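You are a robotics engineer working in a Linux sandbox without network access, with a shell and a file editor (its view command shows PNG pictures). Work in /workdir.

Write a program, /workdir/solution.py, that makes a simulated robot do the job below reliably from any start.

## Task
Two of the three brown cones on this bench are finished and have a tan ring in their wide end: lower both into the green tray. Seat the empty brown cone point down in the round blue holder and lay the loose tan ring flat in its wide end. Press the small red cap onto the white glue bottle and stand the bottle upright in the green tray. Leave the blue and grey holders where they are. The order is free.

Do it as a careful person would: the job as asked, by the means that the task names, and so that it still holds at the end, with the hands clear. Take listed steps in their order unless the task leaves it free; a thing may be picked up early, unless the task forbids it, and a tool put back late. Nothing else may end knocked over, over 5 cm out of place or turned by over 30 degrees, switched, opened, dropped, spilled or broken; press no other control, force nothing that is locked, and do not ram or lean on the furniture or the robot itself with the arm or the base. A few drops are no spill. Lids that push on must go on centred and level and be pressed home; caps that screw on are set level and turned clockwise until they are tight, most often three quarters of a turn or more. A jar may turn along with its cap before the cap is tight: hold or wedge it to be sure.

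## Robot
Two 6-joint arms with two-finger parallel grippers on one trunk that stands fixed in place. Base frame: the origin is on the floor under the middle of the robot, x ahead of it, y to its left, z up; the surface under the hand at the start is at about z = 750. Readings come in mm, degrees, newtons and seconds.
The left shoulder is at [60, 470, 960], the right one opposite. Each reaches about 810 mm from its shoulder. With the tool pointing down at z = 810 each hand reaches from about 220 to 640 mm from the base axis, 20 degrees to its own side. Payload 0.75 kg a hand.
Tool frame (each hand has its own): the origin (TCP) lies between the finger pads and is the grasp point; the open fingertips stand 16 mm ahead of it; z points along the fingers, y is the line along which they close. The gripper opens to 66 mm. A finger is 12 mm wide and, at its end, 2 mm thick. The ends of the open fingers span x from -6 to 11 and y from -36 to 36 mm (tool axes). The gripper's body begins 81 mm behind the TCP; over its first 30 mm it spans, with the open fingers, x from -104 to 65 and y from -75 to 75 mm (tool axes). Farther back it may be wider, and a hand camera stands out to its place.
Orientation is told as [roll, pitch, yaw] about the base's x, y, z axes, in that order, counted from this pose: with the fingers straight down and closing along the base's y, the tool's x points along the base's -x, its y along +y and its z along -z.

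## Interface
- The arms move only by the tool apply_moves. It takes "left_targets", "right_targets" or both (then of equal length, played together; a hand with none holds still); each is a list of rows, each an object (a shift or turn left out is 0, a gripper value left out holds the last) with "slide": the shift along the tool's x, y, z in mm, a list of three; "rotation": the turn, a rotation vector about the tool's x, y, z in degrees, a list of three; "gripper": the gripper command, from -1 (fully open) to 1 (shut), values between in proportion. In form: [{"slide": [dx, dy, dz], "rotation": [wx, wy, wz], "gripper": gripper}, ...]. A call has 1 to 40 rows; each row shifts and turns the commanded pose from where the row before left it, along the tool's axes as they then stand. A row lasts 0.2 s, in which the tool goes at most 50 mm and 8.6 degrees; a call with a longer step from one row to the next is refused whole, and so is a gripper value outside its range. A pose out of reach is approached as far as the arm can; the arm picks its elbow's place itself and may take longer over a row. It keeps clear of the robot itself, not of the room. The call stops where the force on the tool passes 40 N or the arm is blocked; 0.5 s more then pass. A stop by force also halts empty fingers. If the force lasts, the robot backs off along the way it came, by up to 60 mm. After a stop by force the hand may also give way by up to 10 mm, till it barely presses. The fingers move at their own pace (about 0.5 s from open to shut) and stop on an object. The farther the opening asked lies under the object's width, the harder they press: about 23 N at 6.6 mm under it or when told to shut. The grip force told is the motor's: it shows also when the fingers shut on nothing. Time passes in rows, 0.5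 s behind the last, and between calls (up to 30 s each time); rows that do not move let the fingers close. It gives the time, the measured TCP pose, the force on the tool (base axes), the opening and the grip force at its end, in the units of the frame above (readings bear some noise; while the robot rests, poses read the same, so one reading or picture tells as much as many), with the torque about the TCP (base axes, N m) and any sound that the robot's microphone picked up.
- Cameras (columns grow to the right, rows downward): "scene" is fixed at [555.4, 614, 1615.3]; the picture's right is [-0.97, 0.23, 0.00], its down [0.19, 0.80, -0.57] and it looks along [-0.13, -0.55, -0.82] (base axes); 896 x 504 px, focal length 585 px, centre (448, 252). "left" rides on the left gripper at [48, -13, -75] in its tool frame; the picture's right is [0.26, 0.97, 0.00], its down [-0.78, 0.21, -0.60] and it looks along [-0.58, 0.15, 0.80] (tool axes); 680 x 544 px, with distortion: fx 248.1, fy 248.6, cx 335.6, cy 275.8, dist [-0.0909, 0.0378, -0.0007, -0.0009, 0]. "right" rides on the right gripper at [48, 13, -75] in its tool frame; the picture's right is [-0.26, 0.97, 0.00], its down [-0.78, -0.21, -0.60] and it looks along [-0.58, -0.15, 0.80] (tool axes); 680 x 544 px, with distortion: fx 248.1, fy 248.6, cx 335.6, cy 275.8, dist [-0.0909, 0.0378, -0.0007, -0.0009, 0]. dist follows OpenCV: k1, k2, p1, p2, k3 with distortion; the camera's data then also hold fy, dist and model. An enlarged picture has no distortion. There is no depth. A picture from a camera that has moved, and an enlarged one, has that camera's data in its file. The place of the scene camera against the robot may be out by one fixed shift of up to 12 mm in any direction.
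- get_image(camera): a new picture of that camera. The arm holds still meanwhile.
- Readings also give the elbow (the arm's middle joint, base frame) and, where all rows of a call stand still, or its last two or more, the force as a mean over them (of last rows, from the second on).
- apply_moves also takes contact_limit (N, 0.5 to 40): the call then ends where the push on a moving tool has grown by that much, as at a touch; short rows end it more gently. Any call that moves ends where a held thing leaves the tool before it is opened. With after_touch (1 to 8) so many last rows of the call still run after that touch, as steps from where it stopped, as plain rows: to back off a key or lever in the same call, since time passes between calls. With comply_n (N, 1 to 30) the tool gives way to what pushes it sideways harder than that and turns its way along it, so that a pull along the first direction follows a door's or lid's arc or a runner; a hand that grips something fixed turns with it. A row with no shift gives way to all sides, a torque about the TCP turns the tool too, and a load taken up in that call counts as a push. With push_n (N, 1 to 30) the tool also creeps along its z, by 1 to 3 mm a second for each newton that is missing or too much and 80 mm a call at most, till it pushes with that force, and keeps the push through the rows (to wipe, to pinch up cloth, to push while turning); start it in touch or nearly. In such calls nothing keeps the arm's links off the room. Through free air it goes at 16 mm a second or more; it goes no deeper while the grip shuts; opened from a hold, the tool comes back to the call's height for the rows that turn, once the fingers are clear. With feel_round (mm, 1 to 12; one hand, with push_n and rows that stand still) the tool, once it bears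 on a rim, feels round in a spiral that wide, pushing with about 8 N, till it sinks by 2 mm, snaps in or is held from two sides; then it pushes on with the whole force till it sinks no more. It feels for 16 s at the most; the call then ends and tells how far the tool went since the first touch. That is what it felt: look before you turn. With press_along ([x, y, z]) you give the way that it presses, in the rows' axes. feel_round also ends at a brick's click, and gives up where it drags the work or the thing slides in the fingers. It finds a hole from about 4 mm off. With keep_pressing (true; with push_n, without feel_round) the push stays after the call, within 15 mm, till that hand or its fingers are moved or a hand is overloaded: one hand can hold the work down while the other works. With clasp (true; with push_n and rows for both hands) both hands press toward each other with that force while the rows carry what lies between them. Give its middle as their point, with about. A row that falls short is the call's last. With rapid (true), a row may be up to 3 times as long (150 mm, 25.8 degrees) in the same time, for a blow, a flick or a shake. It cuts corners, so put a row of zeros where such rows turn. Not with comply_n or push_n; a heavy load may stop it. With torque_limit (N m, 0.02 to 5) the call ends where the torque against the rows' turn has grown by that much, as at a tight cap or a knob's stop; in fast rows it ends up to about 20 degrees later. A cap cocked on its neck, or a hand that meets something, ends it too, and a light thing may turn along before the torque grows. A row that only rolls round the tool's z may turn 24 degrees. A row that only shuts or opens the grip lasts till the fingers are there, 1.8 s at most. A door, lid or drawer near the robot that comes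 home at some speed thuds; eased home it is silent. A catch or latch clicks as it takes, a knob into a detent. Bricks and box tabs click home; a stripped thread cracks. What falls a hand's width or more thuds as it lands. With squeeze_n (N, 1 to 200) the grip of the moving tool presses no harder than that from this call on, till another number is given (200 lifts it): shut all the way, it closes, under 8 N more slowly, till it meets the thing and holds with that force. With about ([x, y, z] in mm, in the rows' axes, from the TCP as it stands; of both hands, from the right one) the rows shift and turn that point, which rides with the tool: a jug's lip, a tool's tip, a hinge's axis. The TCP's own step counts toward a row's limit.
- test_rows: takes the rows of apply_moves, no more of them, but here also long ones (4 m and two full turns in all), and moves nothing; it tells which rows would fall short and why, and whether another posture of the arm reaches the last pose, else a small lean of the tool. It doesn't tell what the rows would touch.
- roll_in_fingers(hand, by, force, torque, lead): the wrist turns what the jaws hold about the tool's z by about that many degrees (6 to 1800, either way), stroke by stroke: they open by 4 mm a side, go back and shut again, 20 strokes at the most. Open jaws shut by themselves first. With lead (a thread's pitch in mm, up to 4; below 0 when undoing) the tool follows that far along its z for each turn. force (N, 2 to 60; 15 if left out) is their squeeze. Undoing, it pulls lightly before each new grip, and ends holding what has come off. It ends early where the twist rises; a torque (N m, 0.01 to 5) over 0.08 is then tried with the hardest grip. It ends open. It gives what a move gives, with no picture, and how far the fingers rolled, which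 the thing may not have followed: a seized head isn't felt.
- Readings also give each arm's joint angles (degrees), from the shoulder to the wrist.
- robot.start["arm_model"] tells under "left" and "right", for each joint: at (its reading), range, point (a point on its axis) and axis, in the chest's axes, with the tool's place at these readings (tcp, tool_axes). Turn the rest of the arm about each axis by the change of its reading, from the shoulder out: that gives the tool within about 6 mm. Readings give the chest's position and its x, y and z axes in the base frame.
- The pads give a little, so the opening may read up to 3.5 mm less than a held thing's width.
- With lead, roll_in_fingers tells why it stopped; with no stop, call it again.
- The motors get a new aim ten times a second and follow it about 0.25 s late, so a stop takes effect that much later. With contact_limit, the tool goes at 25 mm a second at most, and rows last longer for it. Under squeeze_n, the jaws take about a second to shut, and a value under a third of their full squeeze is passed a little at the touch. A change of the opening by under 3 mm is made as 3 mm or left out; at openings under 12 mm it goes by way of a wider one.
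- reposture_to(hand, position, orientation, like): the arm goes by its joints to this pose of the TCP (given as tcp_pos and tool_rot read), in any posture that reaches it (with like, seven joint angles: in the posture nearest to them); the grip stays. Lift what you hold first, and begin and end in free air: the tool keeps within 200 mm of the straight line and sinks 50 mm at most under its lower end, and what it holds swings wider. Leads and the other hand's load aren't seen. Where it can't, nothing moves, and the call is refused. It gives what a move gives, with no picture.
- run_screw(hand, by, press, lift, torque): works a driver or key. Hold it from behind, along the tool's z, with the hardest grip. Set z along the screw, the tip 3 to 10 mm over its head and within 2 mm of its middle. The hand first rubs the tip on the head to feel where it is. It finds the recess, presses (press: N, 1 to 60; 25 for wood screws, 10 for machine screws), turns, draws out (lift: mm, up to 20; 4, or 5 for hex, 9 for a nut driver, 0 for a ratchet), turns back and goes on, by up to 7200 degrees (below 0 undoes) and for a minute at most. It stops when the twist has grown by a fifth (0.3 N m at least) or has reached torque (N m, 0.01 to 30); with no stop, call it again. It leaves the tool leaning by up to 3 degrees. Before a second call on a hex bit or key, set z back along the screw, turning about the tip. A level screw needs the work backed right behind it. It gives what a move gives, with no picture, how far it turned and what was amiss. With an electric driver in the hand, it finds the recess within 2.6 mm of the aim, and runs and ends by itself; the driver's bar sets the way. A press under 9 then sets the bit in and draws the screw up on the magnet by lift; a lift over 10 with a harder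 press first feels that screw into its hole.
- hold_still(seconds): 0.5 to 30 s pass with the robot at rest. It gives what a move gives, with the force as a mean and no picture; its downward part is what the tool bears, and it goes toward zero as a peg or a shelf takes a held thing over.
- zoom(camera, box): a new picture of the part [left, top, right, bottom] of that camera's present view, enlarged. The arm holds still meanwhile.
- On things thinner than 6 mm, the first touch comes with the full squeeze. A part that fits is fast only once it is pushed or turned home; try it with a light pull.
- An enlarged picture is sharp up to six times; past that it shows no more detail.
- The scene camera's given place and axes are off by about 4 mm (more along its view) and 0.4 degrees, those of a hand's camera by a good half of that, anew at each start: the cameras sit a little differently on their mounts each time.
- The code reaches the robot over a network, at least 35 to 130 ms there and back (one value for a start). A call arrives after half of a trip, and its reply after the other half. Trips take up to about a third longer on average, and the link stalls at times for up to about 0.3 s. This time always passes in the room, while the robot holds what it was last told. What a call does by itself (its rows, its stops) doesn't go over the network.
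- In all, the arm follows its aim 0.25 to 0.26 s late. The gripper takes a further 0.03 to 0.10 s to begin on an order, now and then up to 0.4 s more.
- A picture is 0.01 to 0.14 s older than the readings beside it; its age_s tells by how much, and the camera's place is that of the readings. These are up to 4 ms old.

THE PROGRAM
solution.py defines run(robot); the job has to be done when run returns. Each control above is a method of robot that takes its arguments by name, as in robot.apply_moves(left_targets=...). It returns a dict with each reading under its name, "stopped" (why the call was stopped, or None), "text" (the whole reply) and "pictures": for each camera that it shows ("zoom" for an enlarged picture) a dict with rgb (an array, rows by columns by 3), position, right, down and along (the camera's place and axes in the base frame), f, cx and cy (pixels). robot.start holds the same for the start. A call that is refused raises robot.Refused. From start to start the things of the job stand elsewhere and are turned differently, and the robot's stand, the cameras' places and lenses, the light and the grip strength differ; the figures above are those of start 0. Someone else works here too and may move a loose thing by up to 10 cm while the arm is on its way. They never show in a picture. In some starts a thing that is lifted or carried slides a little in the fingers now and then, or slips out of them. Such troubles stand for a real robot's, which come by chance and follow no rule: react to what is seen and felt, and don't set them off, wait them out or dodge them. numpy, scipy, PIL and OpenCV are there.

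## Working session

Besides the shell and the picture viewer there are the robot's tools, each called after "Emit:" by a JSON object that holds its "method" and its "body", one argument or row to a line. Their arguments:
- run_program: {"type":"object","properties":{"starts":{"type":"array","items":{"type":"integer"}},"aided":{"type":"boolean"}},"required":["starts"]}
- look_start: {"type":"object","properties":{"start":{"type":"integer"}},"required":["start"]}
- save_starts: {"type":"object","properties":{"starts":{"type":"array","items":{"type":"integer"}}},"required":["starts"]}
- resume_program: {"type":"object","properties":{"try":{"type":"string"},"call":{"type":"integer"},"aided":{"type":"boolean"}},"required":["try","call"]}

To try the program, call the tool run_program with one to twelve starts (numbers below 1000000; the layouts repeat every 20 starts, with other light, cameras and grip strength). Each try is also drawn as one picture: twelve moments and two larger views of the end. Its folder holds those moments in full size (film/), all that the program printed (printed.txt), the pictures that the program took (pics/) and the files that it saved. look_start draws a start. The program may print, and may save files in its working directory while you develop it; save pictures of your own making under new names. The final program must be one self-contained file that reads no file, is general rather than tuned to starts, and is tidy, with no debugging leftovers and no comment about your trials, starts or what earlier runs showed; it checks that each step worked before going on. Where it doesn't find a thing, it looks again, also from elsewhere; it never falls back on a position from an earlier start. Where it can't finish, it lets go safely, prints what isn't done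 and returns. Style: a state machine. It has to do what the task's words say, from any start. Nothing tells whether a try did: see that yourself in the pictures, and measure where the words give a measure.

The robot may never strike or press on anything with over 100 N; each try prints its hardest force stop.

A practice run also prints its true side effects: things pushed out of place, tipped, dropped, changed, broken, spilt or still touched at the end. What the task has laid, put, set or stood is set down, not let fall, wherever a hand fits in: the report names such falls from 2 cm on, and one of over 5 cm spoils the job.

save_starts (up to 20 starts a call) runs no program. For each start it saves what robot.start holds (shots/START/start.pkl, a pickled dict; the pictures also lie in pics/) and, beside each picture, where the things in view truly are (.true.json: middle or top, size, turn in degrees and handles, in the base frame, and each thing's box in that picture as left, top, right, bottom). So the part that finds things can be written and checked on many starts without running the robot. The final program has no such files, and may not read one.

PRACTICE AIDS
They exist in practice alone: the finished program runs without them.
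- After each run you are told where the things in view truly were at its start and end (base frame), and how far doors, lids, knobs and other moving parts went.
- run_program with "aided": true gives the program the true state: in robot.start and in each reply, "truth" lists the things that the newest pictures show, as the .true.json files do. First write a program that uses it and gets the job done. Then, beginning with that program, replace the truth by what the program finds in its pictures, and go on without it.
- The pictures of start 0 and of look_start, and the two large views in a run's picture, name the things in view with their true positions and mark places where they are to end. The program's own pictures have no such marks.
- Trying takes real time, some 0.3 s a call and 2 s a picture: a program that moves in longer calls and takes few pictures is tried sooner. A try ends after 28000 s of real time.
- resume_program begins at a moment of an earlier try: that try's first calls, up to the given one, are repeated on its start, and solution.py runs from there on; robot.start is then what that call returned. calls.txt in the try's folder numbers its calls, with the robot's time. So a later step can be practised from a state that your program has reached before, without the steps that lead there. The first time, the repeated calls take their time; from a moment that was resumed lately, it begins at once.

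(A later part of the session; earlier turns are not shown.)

```bash
cd /workdir; cat src/d_arm.py src/e_world.py
```

```text
# ---------------------------------------------------------------- arms
# Joints: waist, shoulder, elbow, forearm roll, wrist pitch, wrist roll.

SHOULDER = np.array([60.0, 470.0, 0.0])
UPPER_ARM = np.array([59.55, 0.0, 300.0])
FOREARM = 300.0
HAND = 199.8
FULLY_OPEN = 66.0
LOWEST_JOINTS = np.array([-110, -80, 42, -165, -98, -166])
HIGHEST_JOINTS = np.array([110, 63, 165, 165, 118, 166])
SINGULAR_PITCH = 12.0
STIFFNESS = np.array([2.0, 2.35, 2.6, 0.9, 0.6, 0.3])  # N m for each degree by which a joint trails
ARM_SLACK = np.array([1.5, 1.0, 1.0, 3.0, 3.0, 3.0, 5.0, 5.0, 4.0])
ARM_DRIFT = np.array([0.1, 0.08, 0.08, 0.3, 0.25, 0.3, 0.3, 0.3, 0.3])
MOUNT_SLACK = np.array([3.0, 3.0, 3.0, 0.25, 0.25, 0.25])


class Trouble(Exception):
    """A step did not go as planned."""


class OutOfReach(Trouble):
    """The arm has no usable posture for a pose."""


def links(shoulder, q):
    """The poses of upper arm, forearm, wrist and tool."""
    upper = pose(shoulder, rot_z(q[0]) @ rot_y(q[1]))
    fore = upper @ pose(UPPER_ARM, rot_y(q[2]))
    wrist = fore @ pose(FOREARM * UP, rot_z(q[3]) @ rot_y(q[4]))
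    return upper, fore, wrist, wrist @ pose(HAND * UP, rot_z(q[5]))


def joint_levers(shoulder, q):
    """The nudge about the base's origin that a degree of each joint gives the tool."""
    upper, fore, wrist, _ = links(shoulder, q)
    axes = np.array([UP, upper[:3, 1], fore[:3, 1], fore[:3, 2], wrist[:3, 1], wrist[:3, 2]])
    points = np.array([link[:3, 3] for link in (upper, upper, fore, wrist, wrist, wrist)])
    return np.c_[np.radians(np.cross(points, axes)), axes].T


def solutions(shoulder, T):
    """Joints for the tool poses, for both signs of the wrist pitch; NaN where out of reach."""
    way = T[..., :3, 3] - HAND * T[..., :3, 2] - shoulder
    out, length = np.hypot(way[..., 0], way[..., 1]), np.linalg.norm(UPPER_ARM)
    cosine = ((way ** 2).sum(-1) - length ** 2 - FOREARM ** 2) / (2 * length * FOREARM)
    bend = np.arccos(np.where(np.abs(cosine) < 1, cosine, np.nan))
    lean = np.arctan2(out, way[..., 2]) - np.arctan2(FOREARM * np.sin(bend), length + FOREARM * np.cos(bend))
    crank = np.arctan2(UPPER_ARM[0], UPPER_ARM[2])
    arm = np.degrees([np.arctan2(way[..., 1], way[..., 0]), lean - crank, bend + crank])
    W = rot_y(-arm[1] - arm[2]) @ rot_z(-arm[0]) @ T[..., :3, :3]
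    return np.array([np.stack([*arm, *np.degrees([np.arctan2(k * W[..., 1, 2], k * W[..., 0, 2]),
                                                  k * np.arccos(np.clip(W[..., 2, 2], -1, 1)),
                                                  np.arctan2(k * W[..., 2, 1], -k * W[..., 2, 0])])], -1)
                     for k in (1, -1)])


def row(A, B):
    """The row of apply_moves that leads from pose A to pose B."""
    step = inverse(A) @ B
    return {"slide": step[:3, 3].tolist(), "rotation": to_rotvec(step[:3, :3]).tolist()}


class Arm:
    """One arm. q holds the joints as read; T is the true tool pose, as far as pictures tell it."""

    def __init__(self, robot, side, belief, sounds):
        self.robot, self.side, self.belief, self.sounds = robot, side, belief, sounds
        self.outward = 1 if side == "left" else -1
        self.signs = np.array([-self.outward, 1, 1, -self.outward, 1, -self.outward])
        self.shoulder = robot.start["chest position"] + self.outward * SHOULDER * [self.outward, 1, 1]
        self.errors = np.zeros(9)
        self.extra_lead = np.zeros((3, 6))
        self.q, self.held, self.in_step = None, None, False
        belief.restart(self, ARM_SLACK)
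        self.note(robot.start)
        self.command = self.q + self.lead(self.q, 0)
        self.mount = inverse(self.read(self.q)) @ camera_pose(robot.start["pictures"][side])
        self.camera = Body(self.mount, self)
        belief.restart(self.camera, MOUNT_SLACK)

    def read(self, q):
        return links(self.shoulder, q)[3]

    def true(self, q):
        return shifted(self.read(q + self.errors[:6]), self.errors[6:])

    def solve(self, T):
        """The joint readings at which the tool is truly at the poses, for both wrist postures."""
        return solutions(self.shoulder, shifted(T, -self.errors[6:])) - self.errors[:6]

    def nearest(self, T, q):
        options = self.solve(T)
        options[:, 3::2] = q[3::2] + wrap(options[:, 3::2] - q[3::2])
        if np.isnan(options).any():
            raise OutOfReach("out of reach")
        return options[np.abs(options - q).sum(1).argmin()]

    def levers(self):
        return {self: np.c_[joint_levers(self.shoulder + self.errors[6:], self.q + self.errors[:6]), np.eye(6, 3)]}

    def correct(self, step):
        self.errors = self.errors + step
        self.T = self.true(self.q)

    def take_pose(self, T, q):
        """Adopts the joints near q that give the tool pose as read, which is finer than they are."""
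        J = np.linalg.solve(lever(T[:3, 3]), joint_levers(self.shoulder, q)) * np.repeat([1, 3], 3)[:, None]
        miss = difference(T, self.read(q)) * np.repeat([1, 3], 3)
        q = q + np.linalg.solve(J.T @ J + 0.05 * np.eye(6), J.T @ miss)
        if self.q is not None:
            self.belief.loosen(self, ARM_DRIFT * np.sqrt(min(np.abs(q - self.q).max() / 30, 2)))
        self.q, self.T = q, self.true(q)

    def note(self, reply):
        R = Rotation.from_euler("xyz", reply[f"{self.side}_tool_rot"], degrees=True).as_matrix()
        joints = np.delete(reply[f"{self.side}_joint angles"], 2) * self.signs
        self.take_pose(pose(reply[f"{self.side}_tcp_pos"], R @ FINGERS_DOWN), joints)
        self.opening = reply[f"{self.side}_opening"]
        self.reply = reply

    def blades(self, opening=None):
        half = (self.opening if opening is None else opening) / 2
        return [Thing("finger", BLADES[side], pose([0, side * half, 0]), self) for side in (1, -1)]

    def behind_blades(self, opening=None):
        half = (self.opening if opening is None else opening) / 2
        return [Thing("knuckle", KNUCKLES[side], pose([0, side * half, 0]), self) for side in (1, -1)] \
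            + [Thing("palm", PALM, np.eye(4), self)]

    def hand(self, opening=None):
        return self.blades(opening) + self.behind_blades(opening) + [Thing("wrist", WRIST, np.eye(4), self)]

    def whole(self):
        upper, fore = links(self.shoulder, self.q)[:2]
        return self.hand() + [Thing("link", LINK, T) for T in (upper @ pose(UPPER_ARM * [0.4, 0, 0]), fore)]

    def lead(self, q, way):
        """How far the command must lie ahead of each joint to move it that way, or to hold it (0)."""
        upper, fore, wrist, tool = (link[:3, 3] @ level(q[0]) / 300 for link in links(np.zeros(3), q))
        on_shoulder = 0.45 * fore + 0.4 * wrist + 0.15 * tool - upper
        on_elbow = 0.65 * wrist + 0.35 * tool - fore
        sag = np.array([0, 1.08 * on_shoulder, 0.4 * on_elbow, 0, 0, 0])
        friction = np.array([0.18, 0.55 + 0.6 * abs(on_shoulder), 0.5, 0.2, 0.35, 0.22])
        return way * friction - sag + self.extra_lead[way, np.arange(6)]

    def call(self, control, **arguments):
        try:
            reply = control(**arguments)
        except self.robot.Refused as refusal:
            raise Trouble(f"refused: {refusal}") from refusal
        self.note(reply)
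        self.sounds += re.findall(r"\b(snap|pop)\b", reply["text"])
        if reply["stopped"] or np.abs(self.q - self.command).max() > 15:
            self.command, self.in_step = self.q + self.lead(self.q, 0), False
            raise Trouble(f"stopped: {reply['stopped'] or 'fell short'}")
        return reply

    def send(self, commands, pace, **options):
        """Moves the command through these joint values, at most pace mm a row."""
        rows, ends = [], []
        previous = self.command
        for command in commands:
            mm, degrees = np.linalg.norm(difference(self.read(command), self.read(previous)).reshape(2, 3), axis=1)
            n = int(max(mm / pace, degrees / 6, np.abs(command - previous).max() / 7)) + 1
            steps = np.linspace(previous, command, n + 1)
            rows += [row(self.read(a), self.read(b)) for a, b in zip(steps, steps[1:])]
            ends += list(steps[1:])
            previous = command
        for first in range(0, len(rows), 40):
            self.command = ends[:first + 40][-1]
            self.call(self.robot.apply_moves, **{f"{self.side}_targets": rows[first:first + 40]}, **options)

    def follow(self, path, learn=True):
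        """Takes the joints along the path, one point a row, and leaves them at rest."""
        commands, previous = [], self.q
        total = np.abs(np.diff(np.vstack([self.q, path]), axis=0)).sum(0)
        way = np.zeros(6, int)
        for q in path:
            before, way = way, (np.sign(q - previous) * (total > [0.05, 0.05, 0.07, 0.2, 0.15, 0.4])).astype(int)
            if (way != before)[:3].any():
                commands.append(previous + self.lead(previous, way))
            commands.append(q + self.lead(q, way))
            previous = q
        self.send(commands + commands[-1:] * 2 + [previous + self.lead(previous, 0)], 45)
        if learn:
            extra = self.extra_lead[way, np.arange(6)] + 0.5 * (previous - self.q) * np.abs(way)
            self.extra_lead[way, np.arange(6)] = np.clip(extra, -0.7, 0.7)

    def line(self, T, pace):
        """The joints on the straight way to the tool pose."""
        path = [self.q]
        for step in between(self.T, T, pace, 5):
            path.append(self.nearest(step, path[-1]))
        return np.array(path[1:])

    def swing(self, start, end, pace):
        """The joints on the straight way in joint space."""
        coarse = np.array([self.read(q)[:3, 3] for q in np.linspace(start, end, 7)])
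        length = 6 * np.linalg.norm(np.diff(coarse, axis=0), axis=1).max()
        return np.linspace(start, end, int(max(length / pace, np.abs(end - start).max() / 6)) + 2)[1:]

    def miss(self, T):
        """How far the fingertips are from where they would be at the tool pose."""
        tips = box((4,), (-20, 20), (10,))
        return np.linalg.norm(apply(T, tips) - apply(self.T, tips), axis=1).max()

    def move(self, T, pace=20, tolerance=np.inf):
        """Goes straight to the tool pose and corrects itself until it is within the tolerance."""
        self.follow(self.line(T, pace))
        for _ in range(4):
            if self.miss(T) <= tolerance:
                break
            self.follow(self.line(T, pace))
        return self.miss(T)

    def press(self, T, force, until):
        """Presses straight down towards the tool pose, ever harder until told or up to this force.

        The soft joints would make the tool skid sideways, so each joint is given its own share of
        the load, and what the tool still strays from the vertical through T is corrected.
        """
        correction = np.zeros(6)
        for load in np.arange(3, force + 1, 3):
            q = self.nearest(shifted(T, (self.T[2, 3] - T[2, 3]) * UP), self.q)
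            correction += 0.6 * (q - self.q)
            J = np.linalg.solve(lever(T[:3, 3]), joint_levers(self.shoulder, q))
            unloaded, share = q + self.lead(q, 0) + correction, -load * np.degrees(J[2]) / 1000 / STIFFNESS
            self.send([unloaded + share] * 2, 10)
            if until() or self.T[2, 3] < T[2, 3] - 10:
                break
        self.send([unloaded + share / 3] * 2, 10)

    def reposture(self, q):
        command, before = q + self.lead(q, 0), self.command
        T, self.command = self.read(command), command
        try:
            self.call(self.robot.reposture_to, hand=self.side, position=T[:3, 3].tolist(),
                      orientation=Rotation.from_matrix(T[:3, :3] @ FINGERS_DOWN).as_euler("xyz", degrees=True).tolist(),
                      like=np.insert(command * self.signs, 2, 0).tolist())
        except Trouble:
            self.command = before if self.command is command else self.command
            raise
        self.in_step = True

    def grip(self, opening, **options):
        value = float(np.clip(1 - 2 * opening / FULLY_OPEN, -1, 1))
        self.call(self.robot.apply_moves, **{f"{self.side}_targets": [{"gripper": value}, {}]}, **options)


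# ---------------------------------------------------------------- what is on the bench

BENCH_LOW, BENCH_HIGH = np.array([280.0, -560.0]), np.array([800.0, 560.0])
SCENE_SLACK = np.array([8.0, 8.0, 8.0, 0.4, 0.4, 0.4])
RESTING_SLACK = np.array([8.0, 8.0, 0.3, 0.3, 0.3, 10.0])
JOSTLE_SLACK = np.array([2.0, 2.0, 0.0, 0.0, 0.0, 0.5])
GRIP_SLACK = np.array([1.5, 0.6, 1.5, 2.0, 3.0, 2.0])
CREEP_SLACK = np.array([2.0, 0.2, 2.0, 0.7, 3.0, 0.7])
SLIDE_SLACK = np.array([6.0, 0.5, 6.0, 3.0, 12.0, 3.0])
STRAY = 150.0
CONE_SEAT = 4.0
RING_SEAT = 83.0
CAP_SEAT = 79.0
PERCHES = {"ring": ("empty cone", RING_SEAT, [2.0, 2.0, 3.0, 6.0, 6.0, 6.0]),
           "cap": ("bottle", CAP_SEAT, [0.5, 0.5, 1.5, 1.0, 1.0, 1.0])}
CONE_SLOPE = 18.5
FINGER_TIP = np.array([4.0, 0.0, 16.3])


def resting(shape, R, turns):
    """The shape lying on the level with these axes, its middle over the origin, at each turn."""
    T = pose(-R @ shape.centre, R)
    return list(pose(R=rot_z(np.array(turns))) @ shifted(T, -apply(T, shape.points)[:, 2].min() * UP))


def grips(headings, dips, height, depth, cost=0.0):
    """Tool poses in a thing's frame, with the fingertips that deep past its axis at that height."""
    axes = [aim(heading, dip) for heading in headings for dip in dips]
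    return [(pose(height * UP - R @ (FINGER_TIP - depth * UP), R), cost) for R in axes]


class Kind:
    """How a kind of thing rests, as it should and after a fall, and how it is taken."""

    def __init__(self, shape, usual, fallen, sure, grips=(), opening=FULLY_OPEN, widths=(0, 0), standoff=0, lift=0):
        self.shape, self.usual, self.fallen, self.sure = shape, usual, fallen, sure
        self.grips, self.grip_costs = np.array([g[0] for g in grips]), np.array([g[1] for g in grips])
        self.opening, self.widths, self.standoff, self.lift = opening, widths, standoff, lift


ALL_ROUND, SIXTH = range(0, 360, 15), range(0, 60, 20)
UPRIGHT, OVER = np.eye(3), rot_x(180)
CONES = Kind(
    CONE, resting(CONE, UPRIGHT, SIXTH),
    resting(CONE, rot_y(90 - CONE_SLOPE) @ rot_z(-30), ALL_ROUND) + resting(CONE, OVER, SIXTH), 0.55,
    sum((grips(range(0, 360, 60), (dip,), height, 0, cost)
         for dip, height, cost in ((14, 58, 1.0), (20, 58, 0.0), (28, 57, 0.5), (35, 56, 3.0))), [])
    + grips(range(30, 360, 60), (-15, 0, 15, 25, 40, 140, 155, 165, 180, 195), 55, 10, 12.0),
    widths=(34, 63), standoff=75, lift=60)
KINDS = {
    "tray": Kind(TRAY, resting(TRAY, UPRIGHT, range(0, 180, 10)), [], 0.4),
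    "blue holder": Kind(BLUE_HOLDER, [np.eye(4)], [], 0.5),
    "grey holder": Kind(GREY_HOLDER, [np.eye(4)], [], 0.5),
    "first cone": CONES,
    "second cone": CONES,
    "empty cone": CONES,
    "ring": Kind(
        RING, resting(RING, UPRIGHT, SIXTH), resting(RING, OVER, SIXTH), 0.6,
        sum((grips(range(0, 360, 60), (dip,), 14.7, 5, abs(dip - 90) / 10) for dip in range(50, 131, 10)), []),
        widths=(52, 62), standoff=55, lift=40),
    "cap": Kind(
        CAP, [np.eye(4)], resting(CAP, rot_y(92.4), ALL_ROUND), 0.72,
        sum((grips(ALL_ROUND, (dip,), 23, 8, abs(dip - 80) / 15) for dip in (50, 60, 70, 80, 90, 105)), [])
        + grips(ALL_ROUND, (30, 45, 135, 150), 20, 2.5, 8.0),
        opening=36, widths=(5, 15), standoff=60, lift=40),
    "bottle": Kind(
        BOTTLE, resting(BOTTLE, UPRIGHT, range(0, 180, 45)), resting(BOTTLE, rot_x(90), ALL_ROUND), 0.45,
        sum((grips(ALL_ROUND, (dip,), 67.5, 4, abs(dip - 60) / 15) for dip in (30, 45, 60, 75, 90, 140)), []),
        opening=42, widths=(9, 24), standoff=75, lift=40),
}


class World:
    """The things found so far, and the cameras that keep them up to date."""

    def __init__(self, robot):
        self.robot, self.belief, self.things, self.sounds = robot, Belief(), {}, []
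        self.arms = {side: Arm(robot, side, self.belief, self.sounds) for side in ("left", "right")}
        self.scene = Body(camera_pose(robot.start["pictures"]["scene"]))
        self.belief.restart(self.scene, SCENE_SLACK)
        self.white = {name: bench_colour(picture["rgb"]) for name, picture in robot.start["pictures"].items()}
        self.viewpoints = set()
        self.overview = self.view("scene", robot.start["pictures"]["scene"])

    def view(self, name, picture=None):
        picture = picture or self.robot.get_image(camera=name)["pictures"][name]
        own = self.arms.get(name)
        camera = own.camera if own else self.scene
        blinds = [part for arm in self.arms.values()
                  for part in (arm.blades() + arm.behind_blades() if arm is own else arm.whole())]
        viewpoint = next((p for p in self.viewpoints if np.linalg.norm(p - camera.position) < 80), tuple(camera.position))
        self.viewpoints.add(viewpoint)
        return View(picture, camera, self.white[name], blinds, viewpoint)

    def zoom(self, point, span):
        """The scene camera's view of about span mm around the point."""
        whole = self.overview
        size = whole.size * np.clip(span / whole.pixel(point) / whole.size[1], 1 / 6, 1)
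        corner = np.clip(whole.project(point)[0] - size / 2, 0, whole.size - size)
        frame = np.r_[corner, corner + size].astype(int).tolist()
        return self.view("scene", self.robot.zoom(camera="scene", box=frame)["pictures"]["zoom"])

    def snapped(self):
        """Whether the cap was heard to snap on and has not popped off since."""
        return self.sounds[-1:] == ["snap"]

    def in_tray(self, thing):
        tray = self.things.get("tray", thing)
        return tray is not thing and (np.abs(apply(inverse(tray.T), thing.middle)[:2]) < TRAY_FLOOR[:2]).all()

    def holder_of(self, thing):
        """The holder that the thing stands in, if any."""
        holders = [t for t in self.things.values() if t.shape in HOLDERS]
        if thing.shape is CONE and tilt(thing.T) < 30:
            return next((t for t in holders if np.linalg.norm((t.position - thing.middle)[:2]) < 20), None)
        return None

    def seated(self, cone):
        """Whether a cone in a holder is down in its six-sided socket, rather than lodged askew."""
        return cone.position[2] - self.holder_of(cone).position[2] < CONE_SEAT + 3.5

    def riders(self, thing):
        return [t for t in self.things.values() if t.carrier is thing]

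    def put(self, thing):
        """Enters the thing as resting on the bench, in the tray or in a holder."""
        holder = self.holder_of(thing)
        floor = BENCH_Z + (CONE_SEAT if holder else TRAY_FLOOR[2] * self.in_tray(thing))
        thing.ride(None)
        thing.local = shifted(thing.T, (floor - apply(thing.T, thing.shape.points)[:, 2].min()) * UP)
        self.things[thing.name] = thing
        play = [0, 0, 5 if thing.handled else 1, 1.5, 1.5, 0] if holder else 0
        self.belief.restart(thing, np.maximum(RESTING_SLACK, play))

    def jostle(self, thing):
        """Allows for a thing having been pushed a little by the work."""
        if thing and thing.carrier is None:
            self.belief.loosen(thing, JOSTLE_SLACK)

    def settle(self, thing):
        """Enters a thing that was let go as having come to rest in the nearest way."""
        T, middle = thing.T, thing.middle
        if tilt(T) < 30:
            rest = pose(R=rot_z(bearing(T[:3, 0])))
        else:
            rest = max(KINDS[thing.name].fallen, key=lambda rest: rest[:3, 2] @ T[:3, 2])
        thing.carrier, thing.local = None, shifted(rest, middle - apply(rest, thing.centre))
        self.put(thing)

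    def perch(self, thing, local=None):
        """Enters the ring as lying in its cone, or the cap as sitting on the bottle."""
        host, height, slack = PERCHES[thing.name]
        thing.carrier, thing.local = self.things[host], pose(height * UP) if local is None else local
        self.things[thing.name] = thing
        self.belief.restart(thing, slack)

    def apart_from(self, thing):
        return [t for t in self.things.values() if thing not in (t, t.carrier)]

    def follow_slide(self, view, thing):
        """Finds the held thing anew if looser fits, lower in the fingers, show that it has slid."""
        others, riders = self.apart_from(thing), self.riders(thing)
        down = -thing.carrier.T[2, :3] * [1, 0, 1]
        starts = [(0, CREEP_SLACK)] + [(drop, SLIDE_SLACK) for drop in (0, 10, 20, 30)]
        still, *slid = (try_out(view, Thing(thing.name, thing.shape, shifted(thing.local, drop * down), thing.carrier),
                                slack, others, riders, True) for drop, slack in starts)
        best = max(slid, key=merit)
        if merit(best) > max(merit(still) + 0.12, 0.35):
            thing.local = best.local
        self.belief.loosen(thing, CREEP_SLACK)

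    def update(self, view):
        """Corrects everything by the view, leaving out what is not where it was thought to be."""
        for thing in self.things.values():
            thing.seen = thing.quality = 0.0
        things = [t for t in self.things.values() if view.covers(t)]
        arm = view.camera.carrier
        fingers = [b for b in view.blinds if b.name == "finger" and b.carrier is arm and not arm.held]
        for _ in range(3):
            fit = Fit(self.belief, view, things + fingers, self.things.values())
            fit.search()
            fit.search()
            fit.refine()
            if not any(astray(t) for t in things):
                fit.keep()
                break
            fit.undo()
            things = [t for t in things if not astray(t)]
        for thing in self.things.values():
            if merit(thing) > 0.3:
                thing.witnesses[view.viewpoint] = max(merit(thing), thing.witnesses.get(view.viewpoint, 0))
            elif astray(thing) and thing.seen > 0.5 and (arm or view.viewpoint in thing.witnesses):
                thing.witnesses = {"against": -0.45}

    def candidates(self, view, thing, near):
        """Poses of the thing that fit the view, the likelier kinds first, each with a handicap."""
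        kind, others = KINDS[thing.name], self.apart_from(thing)
        low, high = BENCH_LOW, BENCH_HIGH
        if near is not None:
            low, high = np.maximum(low, near[:2] - STRAY), np.minimum(high, near[:2] + STRAY)
        disturbed = thing.name in self.things and thing.trust <= 0
        host, height, slack = PERCHES.get(thing.name, (None, 0, 0))
        if thing.handled and host in self.things and tilt(self.things[host].T) < 10:
            trial = Thing(thing.name, thing.shape, pose(height * UP), self.things[host])
            yield try_out(view, trial, slack, others, search=True), -0.1
        riders = [t for t in self.riders(thing) if t.shape is CAP and self.snapped()]
        for rests, handicap in ((kind.usual, 0.0), (kind.fallen if disturbed else [], 0.05)):
            for trial in detect(view, thing, riders, others, rests, low, high) if rests else ():
                yield trial, handicap

    def find(self, view, name, near=None):
        """Looks for the thing in the view and adopts a find that clearly beats what was known."""
        if name == "cap" and self.snapped():
            return False
        kind = KINDS[name]
        thing = self.things.get(name) or Thing(name, kind.shape, np.eye(4))
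        earlier = max(thing.witnesses.values(), default=0) if near is None else 0
        best, to_beat = None, max(kind.sure, merit(thing) + 0.15, earlier + 0.1)
        for trial, handicap in self.candidates(view, thing, near) if to_beat < 1 else ():
            if merit(trial) - handicap > to_beat and trial.seen > 0.35:
                best, to_beat = trial, merit(trial) - handicap
            if to_beat > 0.93:
                break
        if best is None:
            return False
        thing.local = pose(best.position, thing.T[:3, :3]) if thing.shape in HOLDERS else best.local
        thing.carrier, thing.tan_seen = best.carrier, []
        thing.witnesses = {view.viewpoint: merit(best)}
        if best.carrier:
            self.perch(thing, best.local)
        else:
            self.put(thing)
        fit = Fit(self.belief, view, [thing], self.things.values())
        fit.refine()
        fit.keep()
        return True

    def look(self, view, wanted=None):
        """Takes the view in. Returns the things that have turned up elsewhere in it."""
        arm = view.camera.carrier
        if arm and arm.held:
            self.follow_slide(view, arm.held)
        self.update(view)
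        suspect = [t for t in self.things.values() if t.carrier is None and t.seen > 0.4 and t.shape is not TRAY
                   and (t.trust < 0 or t is wanted and t.quality < KINDS[t.name].sure)]
        return [t for t in suspect if self.find(view, t.name, t.middle)]

    def note_tan(self, view, cone):
        """Notes how much tan the cone shows in its wide end, if the view can tell."""
        points = apply(cone.T, np.vstack([loop(radius, 88) for radius in (17, 21, 25)]))
        uv, inside = view.project(points)
        inside &= ~view.hidden(points, [t for t in self.things.values() if t.carrier is not cone] + view.blinds)
        if inside.mean() > 0.3 and merit(cone) > 0.3:
            cone.tan_seen.append(sample(view.likeness("tan"), uv[inside]).mean())

    def sort_cones(self, view):
        """Names the untouched cones after what their wide ends show; the one in the blue holder is the first."""
        cones = [t for t in self.things.values() if t.shape is CONE and not t.handled]
        for cone in cones:
            self.note_tan(view, cone)
        for cone in cones:
            del self.things[cone.name]

        def misfit(cone, name):
            in_blue = self.holder_of(cone) is self.things.get("blue holder", cone)
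            return abs(np.mean(cone.tan_seen or 0.55) - (name != "empty cone")) + 0.01 * (in_blue != (name == "first cone"))

        free = [name for name, kind in KINDS.items() if kind is CONES and name not in self.things]
        names = min(itertools.permutations(free, len(cones)), key=lambda names: sum(map(misfit, cones, names)))
        for cone, name in zip(cones, names):
            cone.name, self.things[name] = name, cone
```

```bash
cd /workdir; cat src/f_plan.py
```

```text
# ---------------------------------------------------------------- planning

ROOMY = 30.0
CONE_CENTROID = 66.0
Way = collections.namedtuple("Way", "cost arm pose q")


class Obstacles:
    """What a moving hand has to keep clear of. Fingers and load may come close to the things aimed at."""

    def __init__(self, world, arm, aimed_at=(), carried=None):
        things = [t for t in world.things.values() if carried is None or carried not in (t, t.carrier)]
        things += [part for other in world.arms.values() if other is not arm for part in other.hand()]
        clouds = [(t, apply(t.T, t.shape.cloud)) for t in things]
        self.all = cKDTree(np.vstack([cloud for _, cloud in clouds]))
        self.beside = cKDTree(np.vstack([c for t, c in clouds if t not in aimed_at and t.carrier not in aimed_at]))

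    def room(self, solids, T, exact=True):
        """The room that the solids, posed in the tool frame, have at T. Inexact: of their corners only."""
        room = np.full(T.shape[:-2], ROOMY)
        for solid in solids:
            S = T @ solid.local
            points = solid.shape.corners @ np.swapaxes(S[..., :3, :3], -1, -2) + S[..., None, :3, 3]
            bulky = solid.name in ("palm", "wrist")
            tree = self.all if bulky else self.beside
            if exact:
                near = tree.data[tree.query_ball_point(apply(S, solid.centre), solid.shape.radius + ROOMY)]
                gap = min(part.gap(apply(inverse(S), near), ROOMY) for part in solid.shape.parts)
            else:
                gap = tree.query(points, distance_upper_bound=ROOMY)[0].min(-1)
            room = np.minimum(room, np.minimum(gap, PLATFORM.depths(points).min(-1)) + (0 if bulky else 4))
            if solid.shape.colour == "black":
                room = np.minimum(room, points[..., 2].min(-1) - BENCH_Z + (0 if bulky else 6))
        return room


def load_of(world, thing, grip):
    """The thing and what rides on it, as solids in the tool frame."""
    return [thing.at(inverse(grip))] + [t.at(inverse(grip) @ t.local) for t in world.riders(thing)]


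def postures(arm, runs):
    """The best joints for each run of tool poses, and how awkward they are (infinite if unusable)."""
    q = arm.solve(runs)
    usable = ((q > LOWEST_JOINTS) & (q < HIGHEST_JOINTS)).all((-1, -2)) \
        & (np.abs(q[..., 4]) > SINGULAR_PITCH).all(-1) & (np.ptp(q, axis=-2) < 50).all(-1)
    cost = (0.15 * np.maximum(70 - q[..., 2], 0) + 0.25 * np.maximum(28 - np.abs(q[..., 4]), 0)
            + 0.01 * np.abs(q[..., 3]) + 0.05 * np.maximum(np.abs(q[..., 3]) - 100, 0) + 0.005 * np.abs(q[..., 5]))
    cost = np.where(usable, cost.max(-1), np.inf)
    best = cost.argmin(0), np.arange(len(runs))
    return q[best], cost[best]


def backed(T, distance):
    return shifted(T, -distance * T[..., :3, 2])


def cramp(room):
    return np.where(room < 6, np.inf, 0.2 * np.maximum(25 - room, 0) + 0.6 * np.maximum(12 - room, 0))


def ways(arm, poses, runs, costs, bound, room):
    """The poses whose runs the arm can make, cheapest first. The exact room is only reckoned when needed."""
    q, awkward = postures(arm, runs)
    costs = costs + awkward
    usable = np.flatnonzero(costs < np.inf)
    queue = sorted((cost, False, k) for cost, k in zip(costs[usable] + cramp(bound(runs[usable])), usable))[:150]
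    while queue and queue[0][0] < np.inf:
        cost, checked, k = heapq.heappop(queue)
        if checked:
            yield Way(cost, arm, poses[k], q[k, 0])
        else:
            heapq.heappush(queue, (costs[k] + cramp(room(poses[k], runs[k])), True, k))


def picks(world, arm, thing):
    """Ways to take the thing; their poses are the tool's in the thing's frame."""
    kind, holder = KINDS[thing.name], world.holder_of(thing) or thing
    T = thing.T @ kind.grips
    runs = np.stack([backed(T, kind.standoff), backed(T, kind.standoff / 2), T, shifted(T, kind.lift * UP)], 1)
    around, lifting = Obstacles(world, arm, [thing, holder]), Obstacles(world, arm, [holder], thing)
    hand = arm.hand(kind.opening)

    def room(grip, run):
        return min(*(around.room(hand, T) for T in run[:3]), lifting.room(hand + load_of(world, thing, grip), run[3]))

    costs = kind.grip_costs + np.where(T[:, 2, 2] > -0.2, np.inf, 0)
    return ways(arm, kind.grips, runs, costs, lambda runs: around.room(hand, runs[:, 2], False), room)


def tray_places(world, thing, grip):
    """Poses in the tray's frame at which to let the thing go, with the cost of falling and crowding."""
    tray, turns = world.things["tray"], rot_z(np.array(ALL_ROUND))
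    if thing.shape is CONE:
        R = (turns[:, None, None] @ rot_y(np.array([80, 71, 62]))[:, None] @ turns).reshape(-1, 3, 3)
        centroid, gap = CONE_CENTROID, 2.0
    else:
        R, centroid, gap = turns, 30.0, 0.0
    R = R[(R @ grip[:3, 2])[:, 2] < -0.45]
    points = R @ (thing.shape.points - centroid * UP).T
    low, high = points.min(2), points.max(2)
    spots = box(range(-80, 81, 20), range(-100, 101, 20), (TRAY_FLOOR[2],))[:, None]
    to_wall = (TRAY_FLOOR - np.maximum(spots + high, -spots - low))[..., :2].min(-1)
    on_bench = apply(tray.T, spots)
    taken = [t.middle for t in world.things.values() if t is not thing and t.shape in (CONE, BOTTLE)]
    for cone in (world.things.get(name) for name in ("first cone", "second cone")):
        if cone and cone is not thing and thing.shape is CONE and not world.in_tray(cone):
            shoulder = min((arm.shoulder for arm in world.arms.values()), key=lambda s: np.linalg.norm(s - cone.middle))
            taken.append(0.25 * tray.position + 0.75 * on_bench[np.linalg.norm(on_bench - shoulder, axis=-1).argmin(), 0])
    apart = np.linalg.norm((on_bench - taken)[..., :2], axis=-1).min(1, keepdims=True)
    costs = (0.4 * (low[:, 2].max(initial=-np.inf) - low[:, 2]) + 0.1 * np.maximum(25 - to_wall, 0)
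             + 0.12 * np.maximum(110 - apart, 0) + 2 * (1 + (R @ grip[:3, 2])[:, 2]))
    usable = (to_wall > 8) & (apart > 50)
    return pose(spots + (gap - low[:, 2:]) * UP - centroid * R[:, :, 2], R)[usable], costs[usable]


def seats(thing, grip):
    """Poses in its host's frame at which to let the thing go, with the cost of meeting a socket askew."""
    if thing.shape is RING:
        tips = apply(grip, BLADE_POINTS)[:, 2].min()
        return pose((CONE.height + 3 - tips) * UP, rot_z(np.arange(0, 360, 60))), 0.0
    turns = np.arange(0, 360, 10)
    if thing.shape is CAP:
        return pose(CAP_SEAT * UP, rot_z(turns)), 0.0
    askew = np.abs(wrap(turns, 60))
    return pose((CONE_SEAT + 1 + askew[:, None] / 4) * UP, rot_z(turns)), 0.8 * askew


def hover_height(thing, host):
    return 65.0 if host.shape in (TRAY, BLUE_HOLDER) else 35.0 if thing.shape is RING else 55.0


def places(world, arm, thing, host, grip):
    """Ways to bring the thing, held with this grip, to its host; their poses are in the host's frame."""
    kind = KINDS[thing.name]
    poses, costs = tray_places(world, thing, grip) if host.shape is TRAY else seats(thing, grip)
    T = host.T @ poses @ grip
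    runs = np.stack([shifted(T, hover_height(thing, host) * UP), T, backed(T, kind.standoff)], 1)
    around = Obstacles(world, arm, [] if host.shape is TRAY else [host], thing)
    hand = arm.hand(kind.opening)
    loaded = hand + load_of(world, thing, grip)

    def room(_, run):
        return min(around.room(loaded, run[0]), around.room(loaded, run[1]), around.room(hand, run[2]))

    return ways(arm, poses, runs, costs, lambda runs: around.room(loaded, runs[:, 1], False), room)


def plan_transfer(world, thing, host):
    """The way of taking the thing that serves best for the whole transfer, or None."""
    best, lowest, feasible = None, np.inf, 0
    options = heapq.merge(*(picks(world, arm, thing) for arm in world.arms.values()), key=lambda way: way.cost)
    for pick in itertools.islice(options, 80):
        if pick.cost >= lowest or feasible >= (8 if host.shape is TRAY else 40):
            break
        place = next(places(world, pick.arm, thing, host, pick.pose), None)
        feasible += place is not None
        if place and pick.cost + place.cost < lowest:
            best, lowest = pick, pick.cost + place.cost
    return best and best._replace(cost=lowest)


def raised(arm, q, height):
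    """The joints with the shoulder drawn back until the tool is at least that high."""
    for lift in range(0, 60, 2):
        lifted = q - lift * np.eye(6)[1]
        if arm.true(lifted)[2, 3] >= height:
            break
    return lifted


def stretches(arm, start, end):
    """The joint path, cut in two where the wrist would straighten, which rows cannot pass."""
    if start[4] * end[4] > 0:
        return [arm.swing(start, end, 40)]
    straight = start + (end - start) * start[4] / (start[4] - end[4])
    bend = 0.8 * SINGULAR_PITCH * np.sign(end[4]) * np.eye(6)[4]
    return [arm.swing(start, straight - bend, 40), np.vstack([straight + bend, arm.swing(straight + bend, end, 40)])]


def travel(world, arm, goal):
    """Takes the arm to these joints: up, across above everything, and down."""
    solids = arm.hand() + (load_of(world, arm.held, inverse(arm.held.local)) if arm.held else [])
    obstacles = Obstacles(world, arm, carried=arm.held)
    for height in range(900, 1200, 30):
        start, end = raised(arm, arm.q, height), raised(arm, goal, height)
        across = stretches(arm, start, end)
        if all(obstacles.room(solids, arm.true(q)) >= ROOMY for q in np.vstack(across)):
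            break
    else:
        raise Trouble("no clear way")
    up = arm.swing(arm.q, start, 30) if start[1] < arm.q[1] else np.zeros((0, 6))
    if not arm.in_step:
        if len(up):
            arm.follow(up)
        arm.reposture(start)
    else:
        across[0] = np.vstack([up, across[0]])
    across[-1] = np.vstack([across[-1], arm.swing(end, goal, 25)])
    arm.follow(across[0])
    for stretch in across[1:]:
        arm.reposture(stretch[0])
        arm.follow(stretch[1:])


def park(world, arm):
    """Folds the arm back over the robot's own platform, out of the way and out of the picture."""
    T = pose(arm.shoulder + 265 * level(-60 * arm.outward) + 90 * UP, aim(-60 * arm.outward, 85))
    goal = solutions(arm.shoulder, T)[0]
    if np.abs(goal - arm.q).max() > 5:
        travel(world, arm, goal)


def go(world, arm, goal):
    """Takes the arm to these joints once the other one is out of the way."""
    for other in world.arms.values():
        if other is not arm:
            park(world, other)
    travel(world, arm, goal)


def lookout(point, arms):
    """An arm and its joints from which its camera overlooks the point."""
    options = []
    for arm in arms:
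        axes = [aim(bearing(point - arm.shoulder), dip) for dip in (68, 60, 75, 50)]
        q, cost = postures(arm, np.array([[backed(pose(point + 40 * UP, R), 190 / -R[2, 2])] for R in axes]))
        cost = cost + np.arange(len(axes)) + np.linalg.norm(point - arm.shoulder) / 100
        options.append((cost.min(), arm, q[cost.argmin(), 0]))
    cost, arm, q = min(options, key=lambda option: option[0])
    if np.isinf(cost):
        raise OutOfReach("no view of that place")
    return arm, q
```

```bash
cd /workdir; cat src/g_job.py; cat dev_log.py
```

```text
# ---------------------------------------------------------------- the job

STEPS = {"first cone": "tray", "second cone": "tray", "cap": "bottle", "bottle": "tray",
         "empty cone": "blue holder", "ring": "empty cone"}
UNDONE = {
    "first cone": "a finished cone is not in the tray",
    "second cone": "a finished cone is not in the tray",
    "cap": "the cap is not pressed onto the bottle",
    "bottle": "the bottle does not stand in the tray",
    "empty cone": "the empty cone is not seated in the blue holder",
    "ring": "the ring does not lie flat in its cone",
}
MOST_ATTEMPTS = 7
MOST_TROUBLES = 25
MOST_LOOKOUTS = 14
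SEARCH_GRID = box((420, 640), (0, -200, 200, -400, 400), (BENCH_Z,))
COMFORTABLE = 16.0
CAP_FORCE = 27.0


class Job:
    """The state machine. Each state is a method that returns the next one."""

    def __init__(self, robot):
        self.world = World(robot)
        self.things = self.world.things
        self.attempts, self.troubles = collections.Counter(), 0
        self.arm = self.thing = self.host = self.pick = self.place = self.origin = self.way_out = None
        self.hopeless, self.calibrated, self.reviewed = set(), False, False

    def run(self):
        state = self.survey
        while state:
            try:
                state = state()
            except Trouble as trouble:
                print(f"{state.__name__}: {trouble}")
                self.troubles += 1
                state = self.recover if self.troubles < MOST_TROUBLES else self.give_up
        undone = [UNDONE[name] for name in STEPS if not self.done(name)]
        print("Not done: " + "; ".join(undone) if undone else "The job is done.")

    # -------- what is known

    def known(self, name):
        return name in self.things and self.things[name].trust > 0

    def done(self, name):
        if not (self.known(name) and STEPS[name] in self.things):
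            return False
        thing, host = self.things[name], self.things[STEPS[name]]
        if name == "ring":
            return thing.carrier is host and tilt(thing.local) < 8
        if name == "cap":
            return thing.carrier is host and self.world.snapped()
        if name == "empty cone":
            return thing.carrier is None and self.world.holder_of(thing) is host and self.world.seated(thing)
        return thing.carrier is None and self.world.in_tray(thing) and (thing.shape is CONE or tilt(thing.T) < 10)

    def ready(self, name):
        """Whether the step can be begun as things stand."""
        if self.done(name) or not (self.known(name) and self.known(STEPS[name])):
            return False
        host = self.things[STEPS[name]]
        if name == "empty cone":
            return all(self.world.holder_of(t) is not host for t in self.things.values() if t.name != name)
        if name == "ring":
            return self.done("empty cone")
        return name != "cap" or tilt(host.T) < 10

    def doubtful(self):
        """The names of the things that need another look."""
        certain = [t.name for t in self.things.values() if t.trust >= 1 and (t.shape is not CONE or t.handled or t.tan_seen)]
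        return [name for name in KINDS if name not in certain and name not in self.hopeless]

    def overlook(self, point, arms):
        arm, q = lookout(point, arms)
        go(self.world, arm, q)
        return self.world.view(arm.side)

    def views(self):
        """Views of the bench, for as long as something is missing: ever closer and from elsewhere."""
        world = self.world
        yield world.view("scene")
        if not self.calibrated:
            for arm in world.arms.values():
                points = [t.position for t in self.things.values() if t.shape is CONE] or [np.r_[450, 0, BENCH_Z]]
                with contextlib.suppress(OutOfReach):
                    yield self.overlook(min(points, key=lambda p: np.linalg.norm(p - arm.shoulder)), [arm])
            self.calibrated = True
        visited = []
        while self.doubtful() and len(visited) < MOST_LOOKOUTS:
            points = [self.things[name].middle for name in self.doubtful() if name in self.things]
            focus = points[0] if points else SEARCH_GRID[0]
            points += sorted(SEARCH_GRID, key=lambda p: np.linalg.norm(p - focus))
            points = [p for p in points if all(np.linalg.norm((p - v)[:2]) > 60 for v in visited)]
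            if not points:
                break
            visited.append(np.r_[points[0][:2], BENCH_Z])
            yield world.zoom(visited[-1], 330)
            if self.doubtful():
                with contextlib.suppress(OutOfReach):
                    yield self.overlook(visited[-1], world.arms.values())

    def sight(self, wanted):
        """Looks through the working hand's camera and makes sure that nothing has moved."""
        world = self.world
        moved = world.look(world.view(self.arm.side), wanted)
        if not moved and wanted.trust <= 0:
            moved = world.look(world.zoom(wanted.middle, 330), wanted)
        if moved:
            raise Trouble(f"the {moved[0].name} has moved")
        if wanted.trust <= 0:
            raise Trouble(f"the {wanted.name} is gone")

    def holding(self):
        narrowest, widest = KINDS[self.thing.name].widths
        return narrowest < self.arm.opening < widest

    def check_hold(self):
        if not self.holding():
            raise Trouble(f"the fingers do not hold the {self.thing.name}")

    def over_place(self, height):
        """The tool pose that holds the thing this high over its place."""
        return shifted(self.host.T @ self.place.pose, height * UP) @ inverse(self.thing.local)

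    def sight_place(self):
        """Looks at the place and at the held thing, which must not have slid far since the plan."""
        planned = self.over_place(0)
        self.check_hold()
        self.sight(self.host)
        if (np.linalg.norm(difference(self.over_place(0), planned).reshape(2, 3), axis=1) > (12, 8)).any():
            raise Trouble(f"the {self.thing.name} has slid in the fingers")

    def let_go(self):
        arm, kind = self.arm, KINDS[self.thing.name]
        arm.grip(kind.opening)
        self.world.settle(self.thing)
        self.world.jostle(self.host)
        arm.held = None
        for thing in [self.thing] + self.world.riders(self.thing):
            thing.witnesses = {"hand": 0.6}
        self.way_out = backed(arm.T, kind.standoff)

    # -------- states

    def survey(self):
        for arm in self.world.arms.values():
            park(self.world, arm)
        for view in self.views():
            doubtful = self.doubtful()
            self.world.look(view)
            for name in KINDS:
                if name in doubtful + self.doubtful():
                    self.world.find(view, name)
            self.world.sort_cones(view)
        self.hopeless.update(self.doubtful())
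        return self.choose

    def choose(self):
        """Takes the first step that can be done in comfort, else the least awkward one."""
        options = []
        for name, host in STEPS.items():
            if self.ready(name) and self.attempts[name] < MOST_ATTEMPTS:
                way = plan_transfer(self.world, self.things[name], self.things[host])
                if way:
                    cost = way.cost + (100 if name == "bottle" and not self.done("cap") else 0)
                    options.append((cost, name, way))
                    if cost < COMFORTABLE:
                        break
        if not options:
            return self.finish if self.reviewed else self.review
        _, name, self.pick = min(options)
        self.arm, self.thing, self.host = self.pick.arm, self.things[name], self.things[STEPS[name]]
        self.attempts[name] += 1
        self.hopeless.discard(name)
        self.reviewed = False
        return self.approach

    def approach(self):
        arm, thing, grip, kind = self.arm, self.thing, self.pick.pose, KINDS[self.thing.name]
        arm.grip(kind.opening)
        go(self.world, arm, self.pick.q)
        self.sight(thing)
        self.way_out = backed(thing.T @ grip, kind.standoff)
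        if arm.miss(self.way_out) > 4:
            arm.move(self.way_out)
        arm.move(backed(thing.T @ grip, 0.45 * kind.standoff), 12, 2.0)
        self.sight(thing)
        arm.move(thing.T @ grip, 10, 1.5)
        self.sight(thing)
        if arm.miss(thing.T @ grip) > 2:
            arm.move(thing.T @ grip, 10, 1.5)
        return self.grip

    def grip(self):
        arm, thing = self.arm, self.thing
        arm.grip(0)
        self.check_hold()
        holder = self.world.holder_of(thing)
        if holder:
            socket = bearing(thing.T[:3, 0]) + (0 if self.world.seated(thing) else 30)
            holder.local = pose(holder.position, rot_z(socket))
            self.world.jostle(holder)
        self.origin, thing.handled = thing.T, True
        thing.ride(arm)
        arm.held, self.way_out = thing, None
        across = apply(thing.local, apply(inverse(thing.local), FINGER_TIP)[2] * UP)[1]
        thing.local = shifted(thing.local, [0, -across, 0])
        self.world.belief.restart(thing, GRIP_SLACK)
        arm.move(shifted(arm.T, KINDS[thing.name].lift * UP), 12)
        return self.carry

    def carry(self):
        self.check_hold()
        self.sight(self.host)
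        self.place = next(places(self.world, self.arm, self.thing, self.host, inverse(self.thing.local)), None)
        if self.place is None:
            return self.put_back
        travel(self.world, self.arm, self.place.q)
        return self.lower

    def lower(self):
        arm, hover = self.arm, hover_height(self.thing, self.host)
        self.sight_place()
        self.way_out = self.over_place(hover)
        arm.move(self.way_out, 12, 3.0)
        if self.host.shape is TRAY:
            arm.move(self.over_place(15), 12)
            self.sight_place()
            arm.move(self.over_place(0), 8, 2.0)
            return self.release
        for _ in range(3):
            arm.move(self.over_place(hover - 17), 8, 1.0)
            self.sight_place()
            if arm.miss(self.over_place(hover - 17)) < 1.5:
                break
        if self.thing.shape is CAP:
            return self.press
        arm.move(self.over_place(0), 8, 1.0)
        return self.release

    def press(self):
        arm = self.arm
        arm.move(self.over_place(4), 6, 1.5)
        seated = shifted(arm.T, apply(self.host.T, CAP_SEAT * UP) - self.thing.position)
        arm.press(seated, CAP_FORCE, self.world.snapped)
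        return self.release

    def release(self):
        thing = self.thing
        self.check_hold()
        self.let_go()
        if thing.name in PERCHES:
            self.world.perch(thing)
        return self.check

    def check(self):
        world = self.world
        self.arm.move(self.way_out, 10)
        self.way_out = None
        world.look(world.view(self.arm.side), self.thing)
        if self.doubtful():
            world.look(world.zoom(self.thing.middle, 330))
        return self.survey if self.doubtful() else self.choose

    def review(self):
        """Looks the work over once more from close by."""
        self.hopeless.clear()
        for name in ("tray", "blue holder"):
            if self.known(name):
                with contextlib.suppress(OutOfReach):
                    self.world.look(self.overlook(self.things[name].position, self.world.arms.values()))
        self.reviewed = True
        return self.survey

    def put_back(self):
        """Sets the held thing down where it was taken."""
        arm, T = self.arm, self.origin @ inverse(self.thing.local)
        above = shifted(T, KINDS[self.thing.name].lift * UP)
        travel(self.world, arm, arm.nearest(above, self.pick.q))
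        arm.move(above, 12, 2.0)
        arm.move(T, 8, 2.0)
        self.let_go()
        return self.check

    def recover(self):
        arm, way_out, self.way_out = self.arm, self.way_out, None
        if arm is None:
            return self.survey
        if arm.held:
            arm.grip(0)
        if arm.held and not self.holding():
            self.let_go()
            self.way_out = None
            for thing in [self.thing] + self.world.riders(self.thing):
                thing.witnesses = {}
        if not arm.held:
            arm.grip(KINDS[self.thing.name].opening)
        if way_out is not None:
            arm.move(way_out, 12)
        if arm.held:
            self.attempts[self.thing.name] += 1
            go_on = self.attempts[self.thing.name] < MOST_ATTEMPTS and self.known(self.host.name)
            return self.carry if go_on else self.put_back
        return self.survey

    def give_up(self):
        """Leaves the hands empty and as clear as they will go."""
        if self.arm and self.arm.held:
            with contextlib.suppress(Trouble):
                self.put_back()
            with contextlib.suppress(Trouble):
                if self.arm.held:
                    self.let_go()
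                self.arm.move(self.way_out, 10)
        return self.finish

    def finish(self):
        for arm in self.world.arms.values():
            with contextlib.suppress(Trouble):
                park(self.world, arm)
        return None


def run(robot):
    Job(robot).run()


import pickle,time,io
np.set_printoptions(precision=1,suppress=True,linewidth=200)
_LOG=open('log.txt','w'); _N=[0]; _T0=time.time(); _LAST={}
def L(*a): print(*a,file=_LOG,flush=True)
_SHAPES={k:v for k,v in list(globals().items()) if isinstance(v,Shape)}
for _s in (1,-1): _SHAPES['BLADES%d'%_s]=BLADES[_s]; _SHAPES['KNUCKLES%d'%_s]=KNUCKLES[_s]
def _plain(w,view):
    def ref(b): return None if b is None else ('arm',b.side) if isinstance(b,Arm) else ('thing',b.name)
    def own(o):
        if o is w.scene: return ('scene',)
        for h,a in w.arms.items():
            if o is a.camera: return ('camera',h)
        return ref(o)
    return dict(cov=w.belief.covariance.astype(np.float64),spans=[(own(o),s.start,s.stop) for o,s in w.belief.spans.items()],scene=w.scene.local,
        arms={h:dict(q=a.q,errors=a.errors,opening=a.opening,held=a.held and a.held.name,camera=a.camera.local) for h,a in w.arms.items()},
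        things={n:dict(local=t.local,carrier=ref(t.carrier),wit=t.witnesses) for n,t in w.things.items()},
        cam=view.camera.carrier.side if view.camera.carrier else 'scene',meta=view.meta,truth=_LAST.get('truth'))
_vinit=View.__init__
def _vi(self,picture,*a,**k): _vinit(self,picture,*a,**k); self.meta={k:v for k,v in picture.items() if k!='rgb'}
View.__init__=_vi
_TN={CONE:('finished cone','brown cone'),RING:('tan ring',),CAP:('glue bottle cap',),BOTTLE:('glue bottle',),TRAY:('green packing tray',),BLUE_HOLDER:('cone holder',),GREY_HOLDER:('cone holder',)}
def _err(t):
    c=[x for x in _LAST.get('truth') or [] if x['name'] in _TN[t.shape] and 'centre' in x]
    if not c: return ''
    x=min(c,key=lambda x:np.linalg.norm(t.middle-x['centre'])); return ' e%s t%d/%d'%(np.round(t.middle-x['centre']).astype(int),tilt(t.T),x['tilt'])
_look=World.look
def _lk(w,view,wanted=None):
    _N[0]+=1; st=_plain(w,view); pickle.dump(st,open('s%03d.pkl'%_N[0],'wb')); cv2.imwrite('s%03d.png'%_N[0],view.rgb[...,::-1])
    t0=time.time(); r=_look(w,view,wanted); job=_LAST['job']
    L(' look %d %s %.1fs'%(_N[0],st['cam'],time.time()-t0),' | '.join('%s %.1f %.2f%s'%(n[:4],t.seen,t.quality,_err(t) if t in (job.thing,job.host) else '') for n,t in w.things.items() if t.seen>0.1 or t in (job.thing,job.host)),'MOVED' if r else '',[t.name for t in r] or '')
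    a=view.camera.carrier
    if a and job.thing: L('     errors',a.errors,'in tool',apply(inverse(a.T),job.thing.middle),'axis',(a.T[:3,:3].T@job.thing.T[:3,2]*100).round(),'doubt %.1f'%w.belief.doubt(job.thing,job.host if a.held else a))
    im=(255*(view.rgb/255.)**0.7).astype(np.uint8); al=list(w.things.values())+view.blinds
    for t in list(w.things.values())+[b for b in view.blinds if b.name=='finger' and b.carrier is a]:
        if not view.covers(t): continue
        o=Outline(view,t,al)
        if o.count<1: continue
        off,ww=o.measure(4)
        for uv,d,k in zip(o.uv,off,ww):
            x,y=np.round(uv).astype(int); im[max(y,0):y+2,max(x,0):x+2]=(0,255,0) if k>0.4 and abs(d)<1.5 else (255,0,255)
    cv2.imwrite('a%03d.jpg'%_N[0],im[...,::-1])
    return r
World.look=_lk
_find=World.find
def _fd(w,view,name,near=None):
    t0=time.time(); r=_find(w,view,name,near); t=w.things.get(name)
    L('  find',name,r,'%.1fs'%(time.time()-t0),*(('%.2f'%t.trust,t.middle,_err(t)) if r else ())); return r
World.find=_fd
_fs=World.follow_slide
def _fsl(w,view,t):
    T=t.local; _fs(w,view,t)
    if t.local is not T: L('  SLIDE',apply(t.local,t.centre)-apply(T,t.centre),difference(t.local,T)[3:])
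World.follow_slide=_fsl
class _Rob:
    def __init__(s,r): s._r=r; s.start=r.start; s.Refused=r.Refused; s.n=0
    def __getattr__(s,k):
        f=getattr(s._r,k)
        def g(**a):
            r=f(**a); s.n+=1
            if 'truth' in r and r.get('pictures'): _LAST['truth']=r['truth']
            if 't' in r: _LAST['t']=r['t']
            if k in('apply_moves','reposture_to'):
                tx=r['text']
                odd=[l for l in tx.split('\n') if not l.startswith(('t:','left_','right_','chest','left joints allow','right joints allow'))]
                if r['stopped'] or odd: L('   !!',s.n,k,r['stopped'],' / '.join(odd)[:300],r.get('heard'))
            return r
        return g
_move=Arm.move
def _mv(a,T,pace=20,tolerance=np.inf):
    n=a.robot.n; r=_move(a,T,pace,tolerance); L('   move %s calls %d..%d miss %.1f'%(T[:3,3],n+1,a.robot.n,r),difference(a.T,T),'F',np.array(a.reply[a.side+'_force'])); return r
Arm.move=_mv
_grip=Arm.grip
def _gp(a,o,**k): _grip(a,o,**k); L('   grip',o,'->',a.opening,a.reply[a.side+'_gripper_force'])
Arm.grip=_gp
_press=Arm.press
def _pr(a,T,*x,**k):
    send=a.send
    def sd(*y,**z): send(*y,**z); L('    press',a.robot.n,difference(a.T,T),'cmd',a.command-a.q,'F',np.array(a.reply[a.side+'_force']),a.opening)
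    a.send=sd
    try: return _press(a,T,*x,**k)
    finally: del a.send
Arm.press=_pr
def _wrap(name):
    f=getattr(Job,name)
    def g(self):
        L('==',name,self.thing and self.thing.name,'call',self.world.robot.n,'t',_LAST.get('t'),'real %d'%(time.time()-_T0))
        try: r=f(self)
        except Trouble as e: L('TROUBLE',e); raise
        way=self.pick if name=='choose' and r==self.approach else self.place if name=='carry' else None
        if way: L('   way',self.thing.name,self.arm.side,'%.1f'%way.cost,way.q.round())
        return r
    g.__name__=name; setattr(Job,name,g)
for _n in 'survey choose approach grip carry lower press release check recover finish put_back nudge give_up review'.split():
    if hasattr(Job,_n): _wrap(_n)
def run(robot):
    job=Job(_Rob(robot)); _LAST['job']=job; job.run()
```

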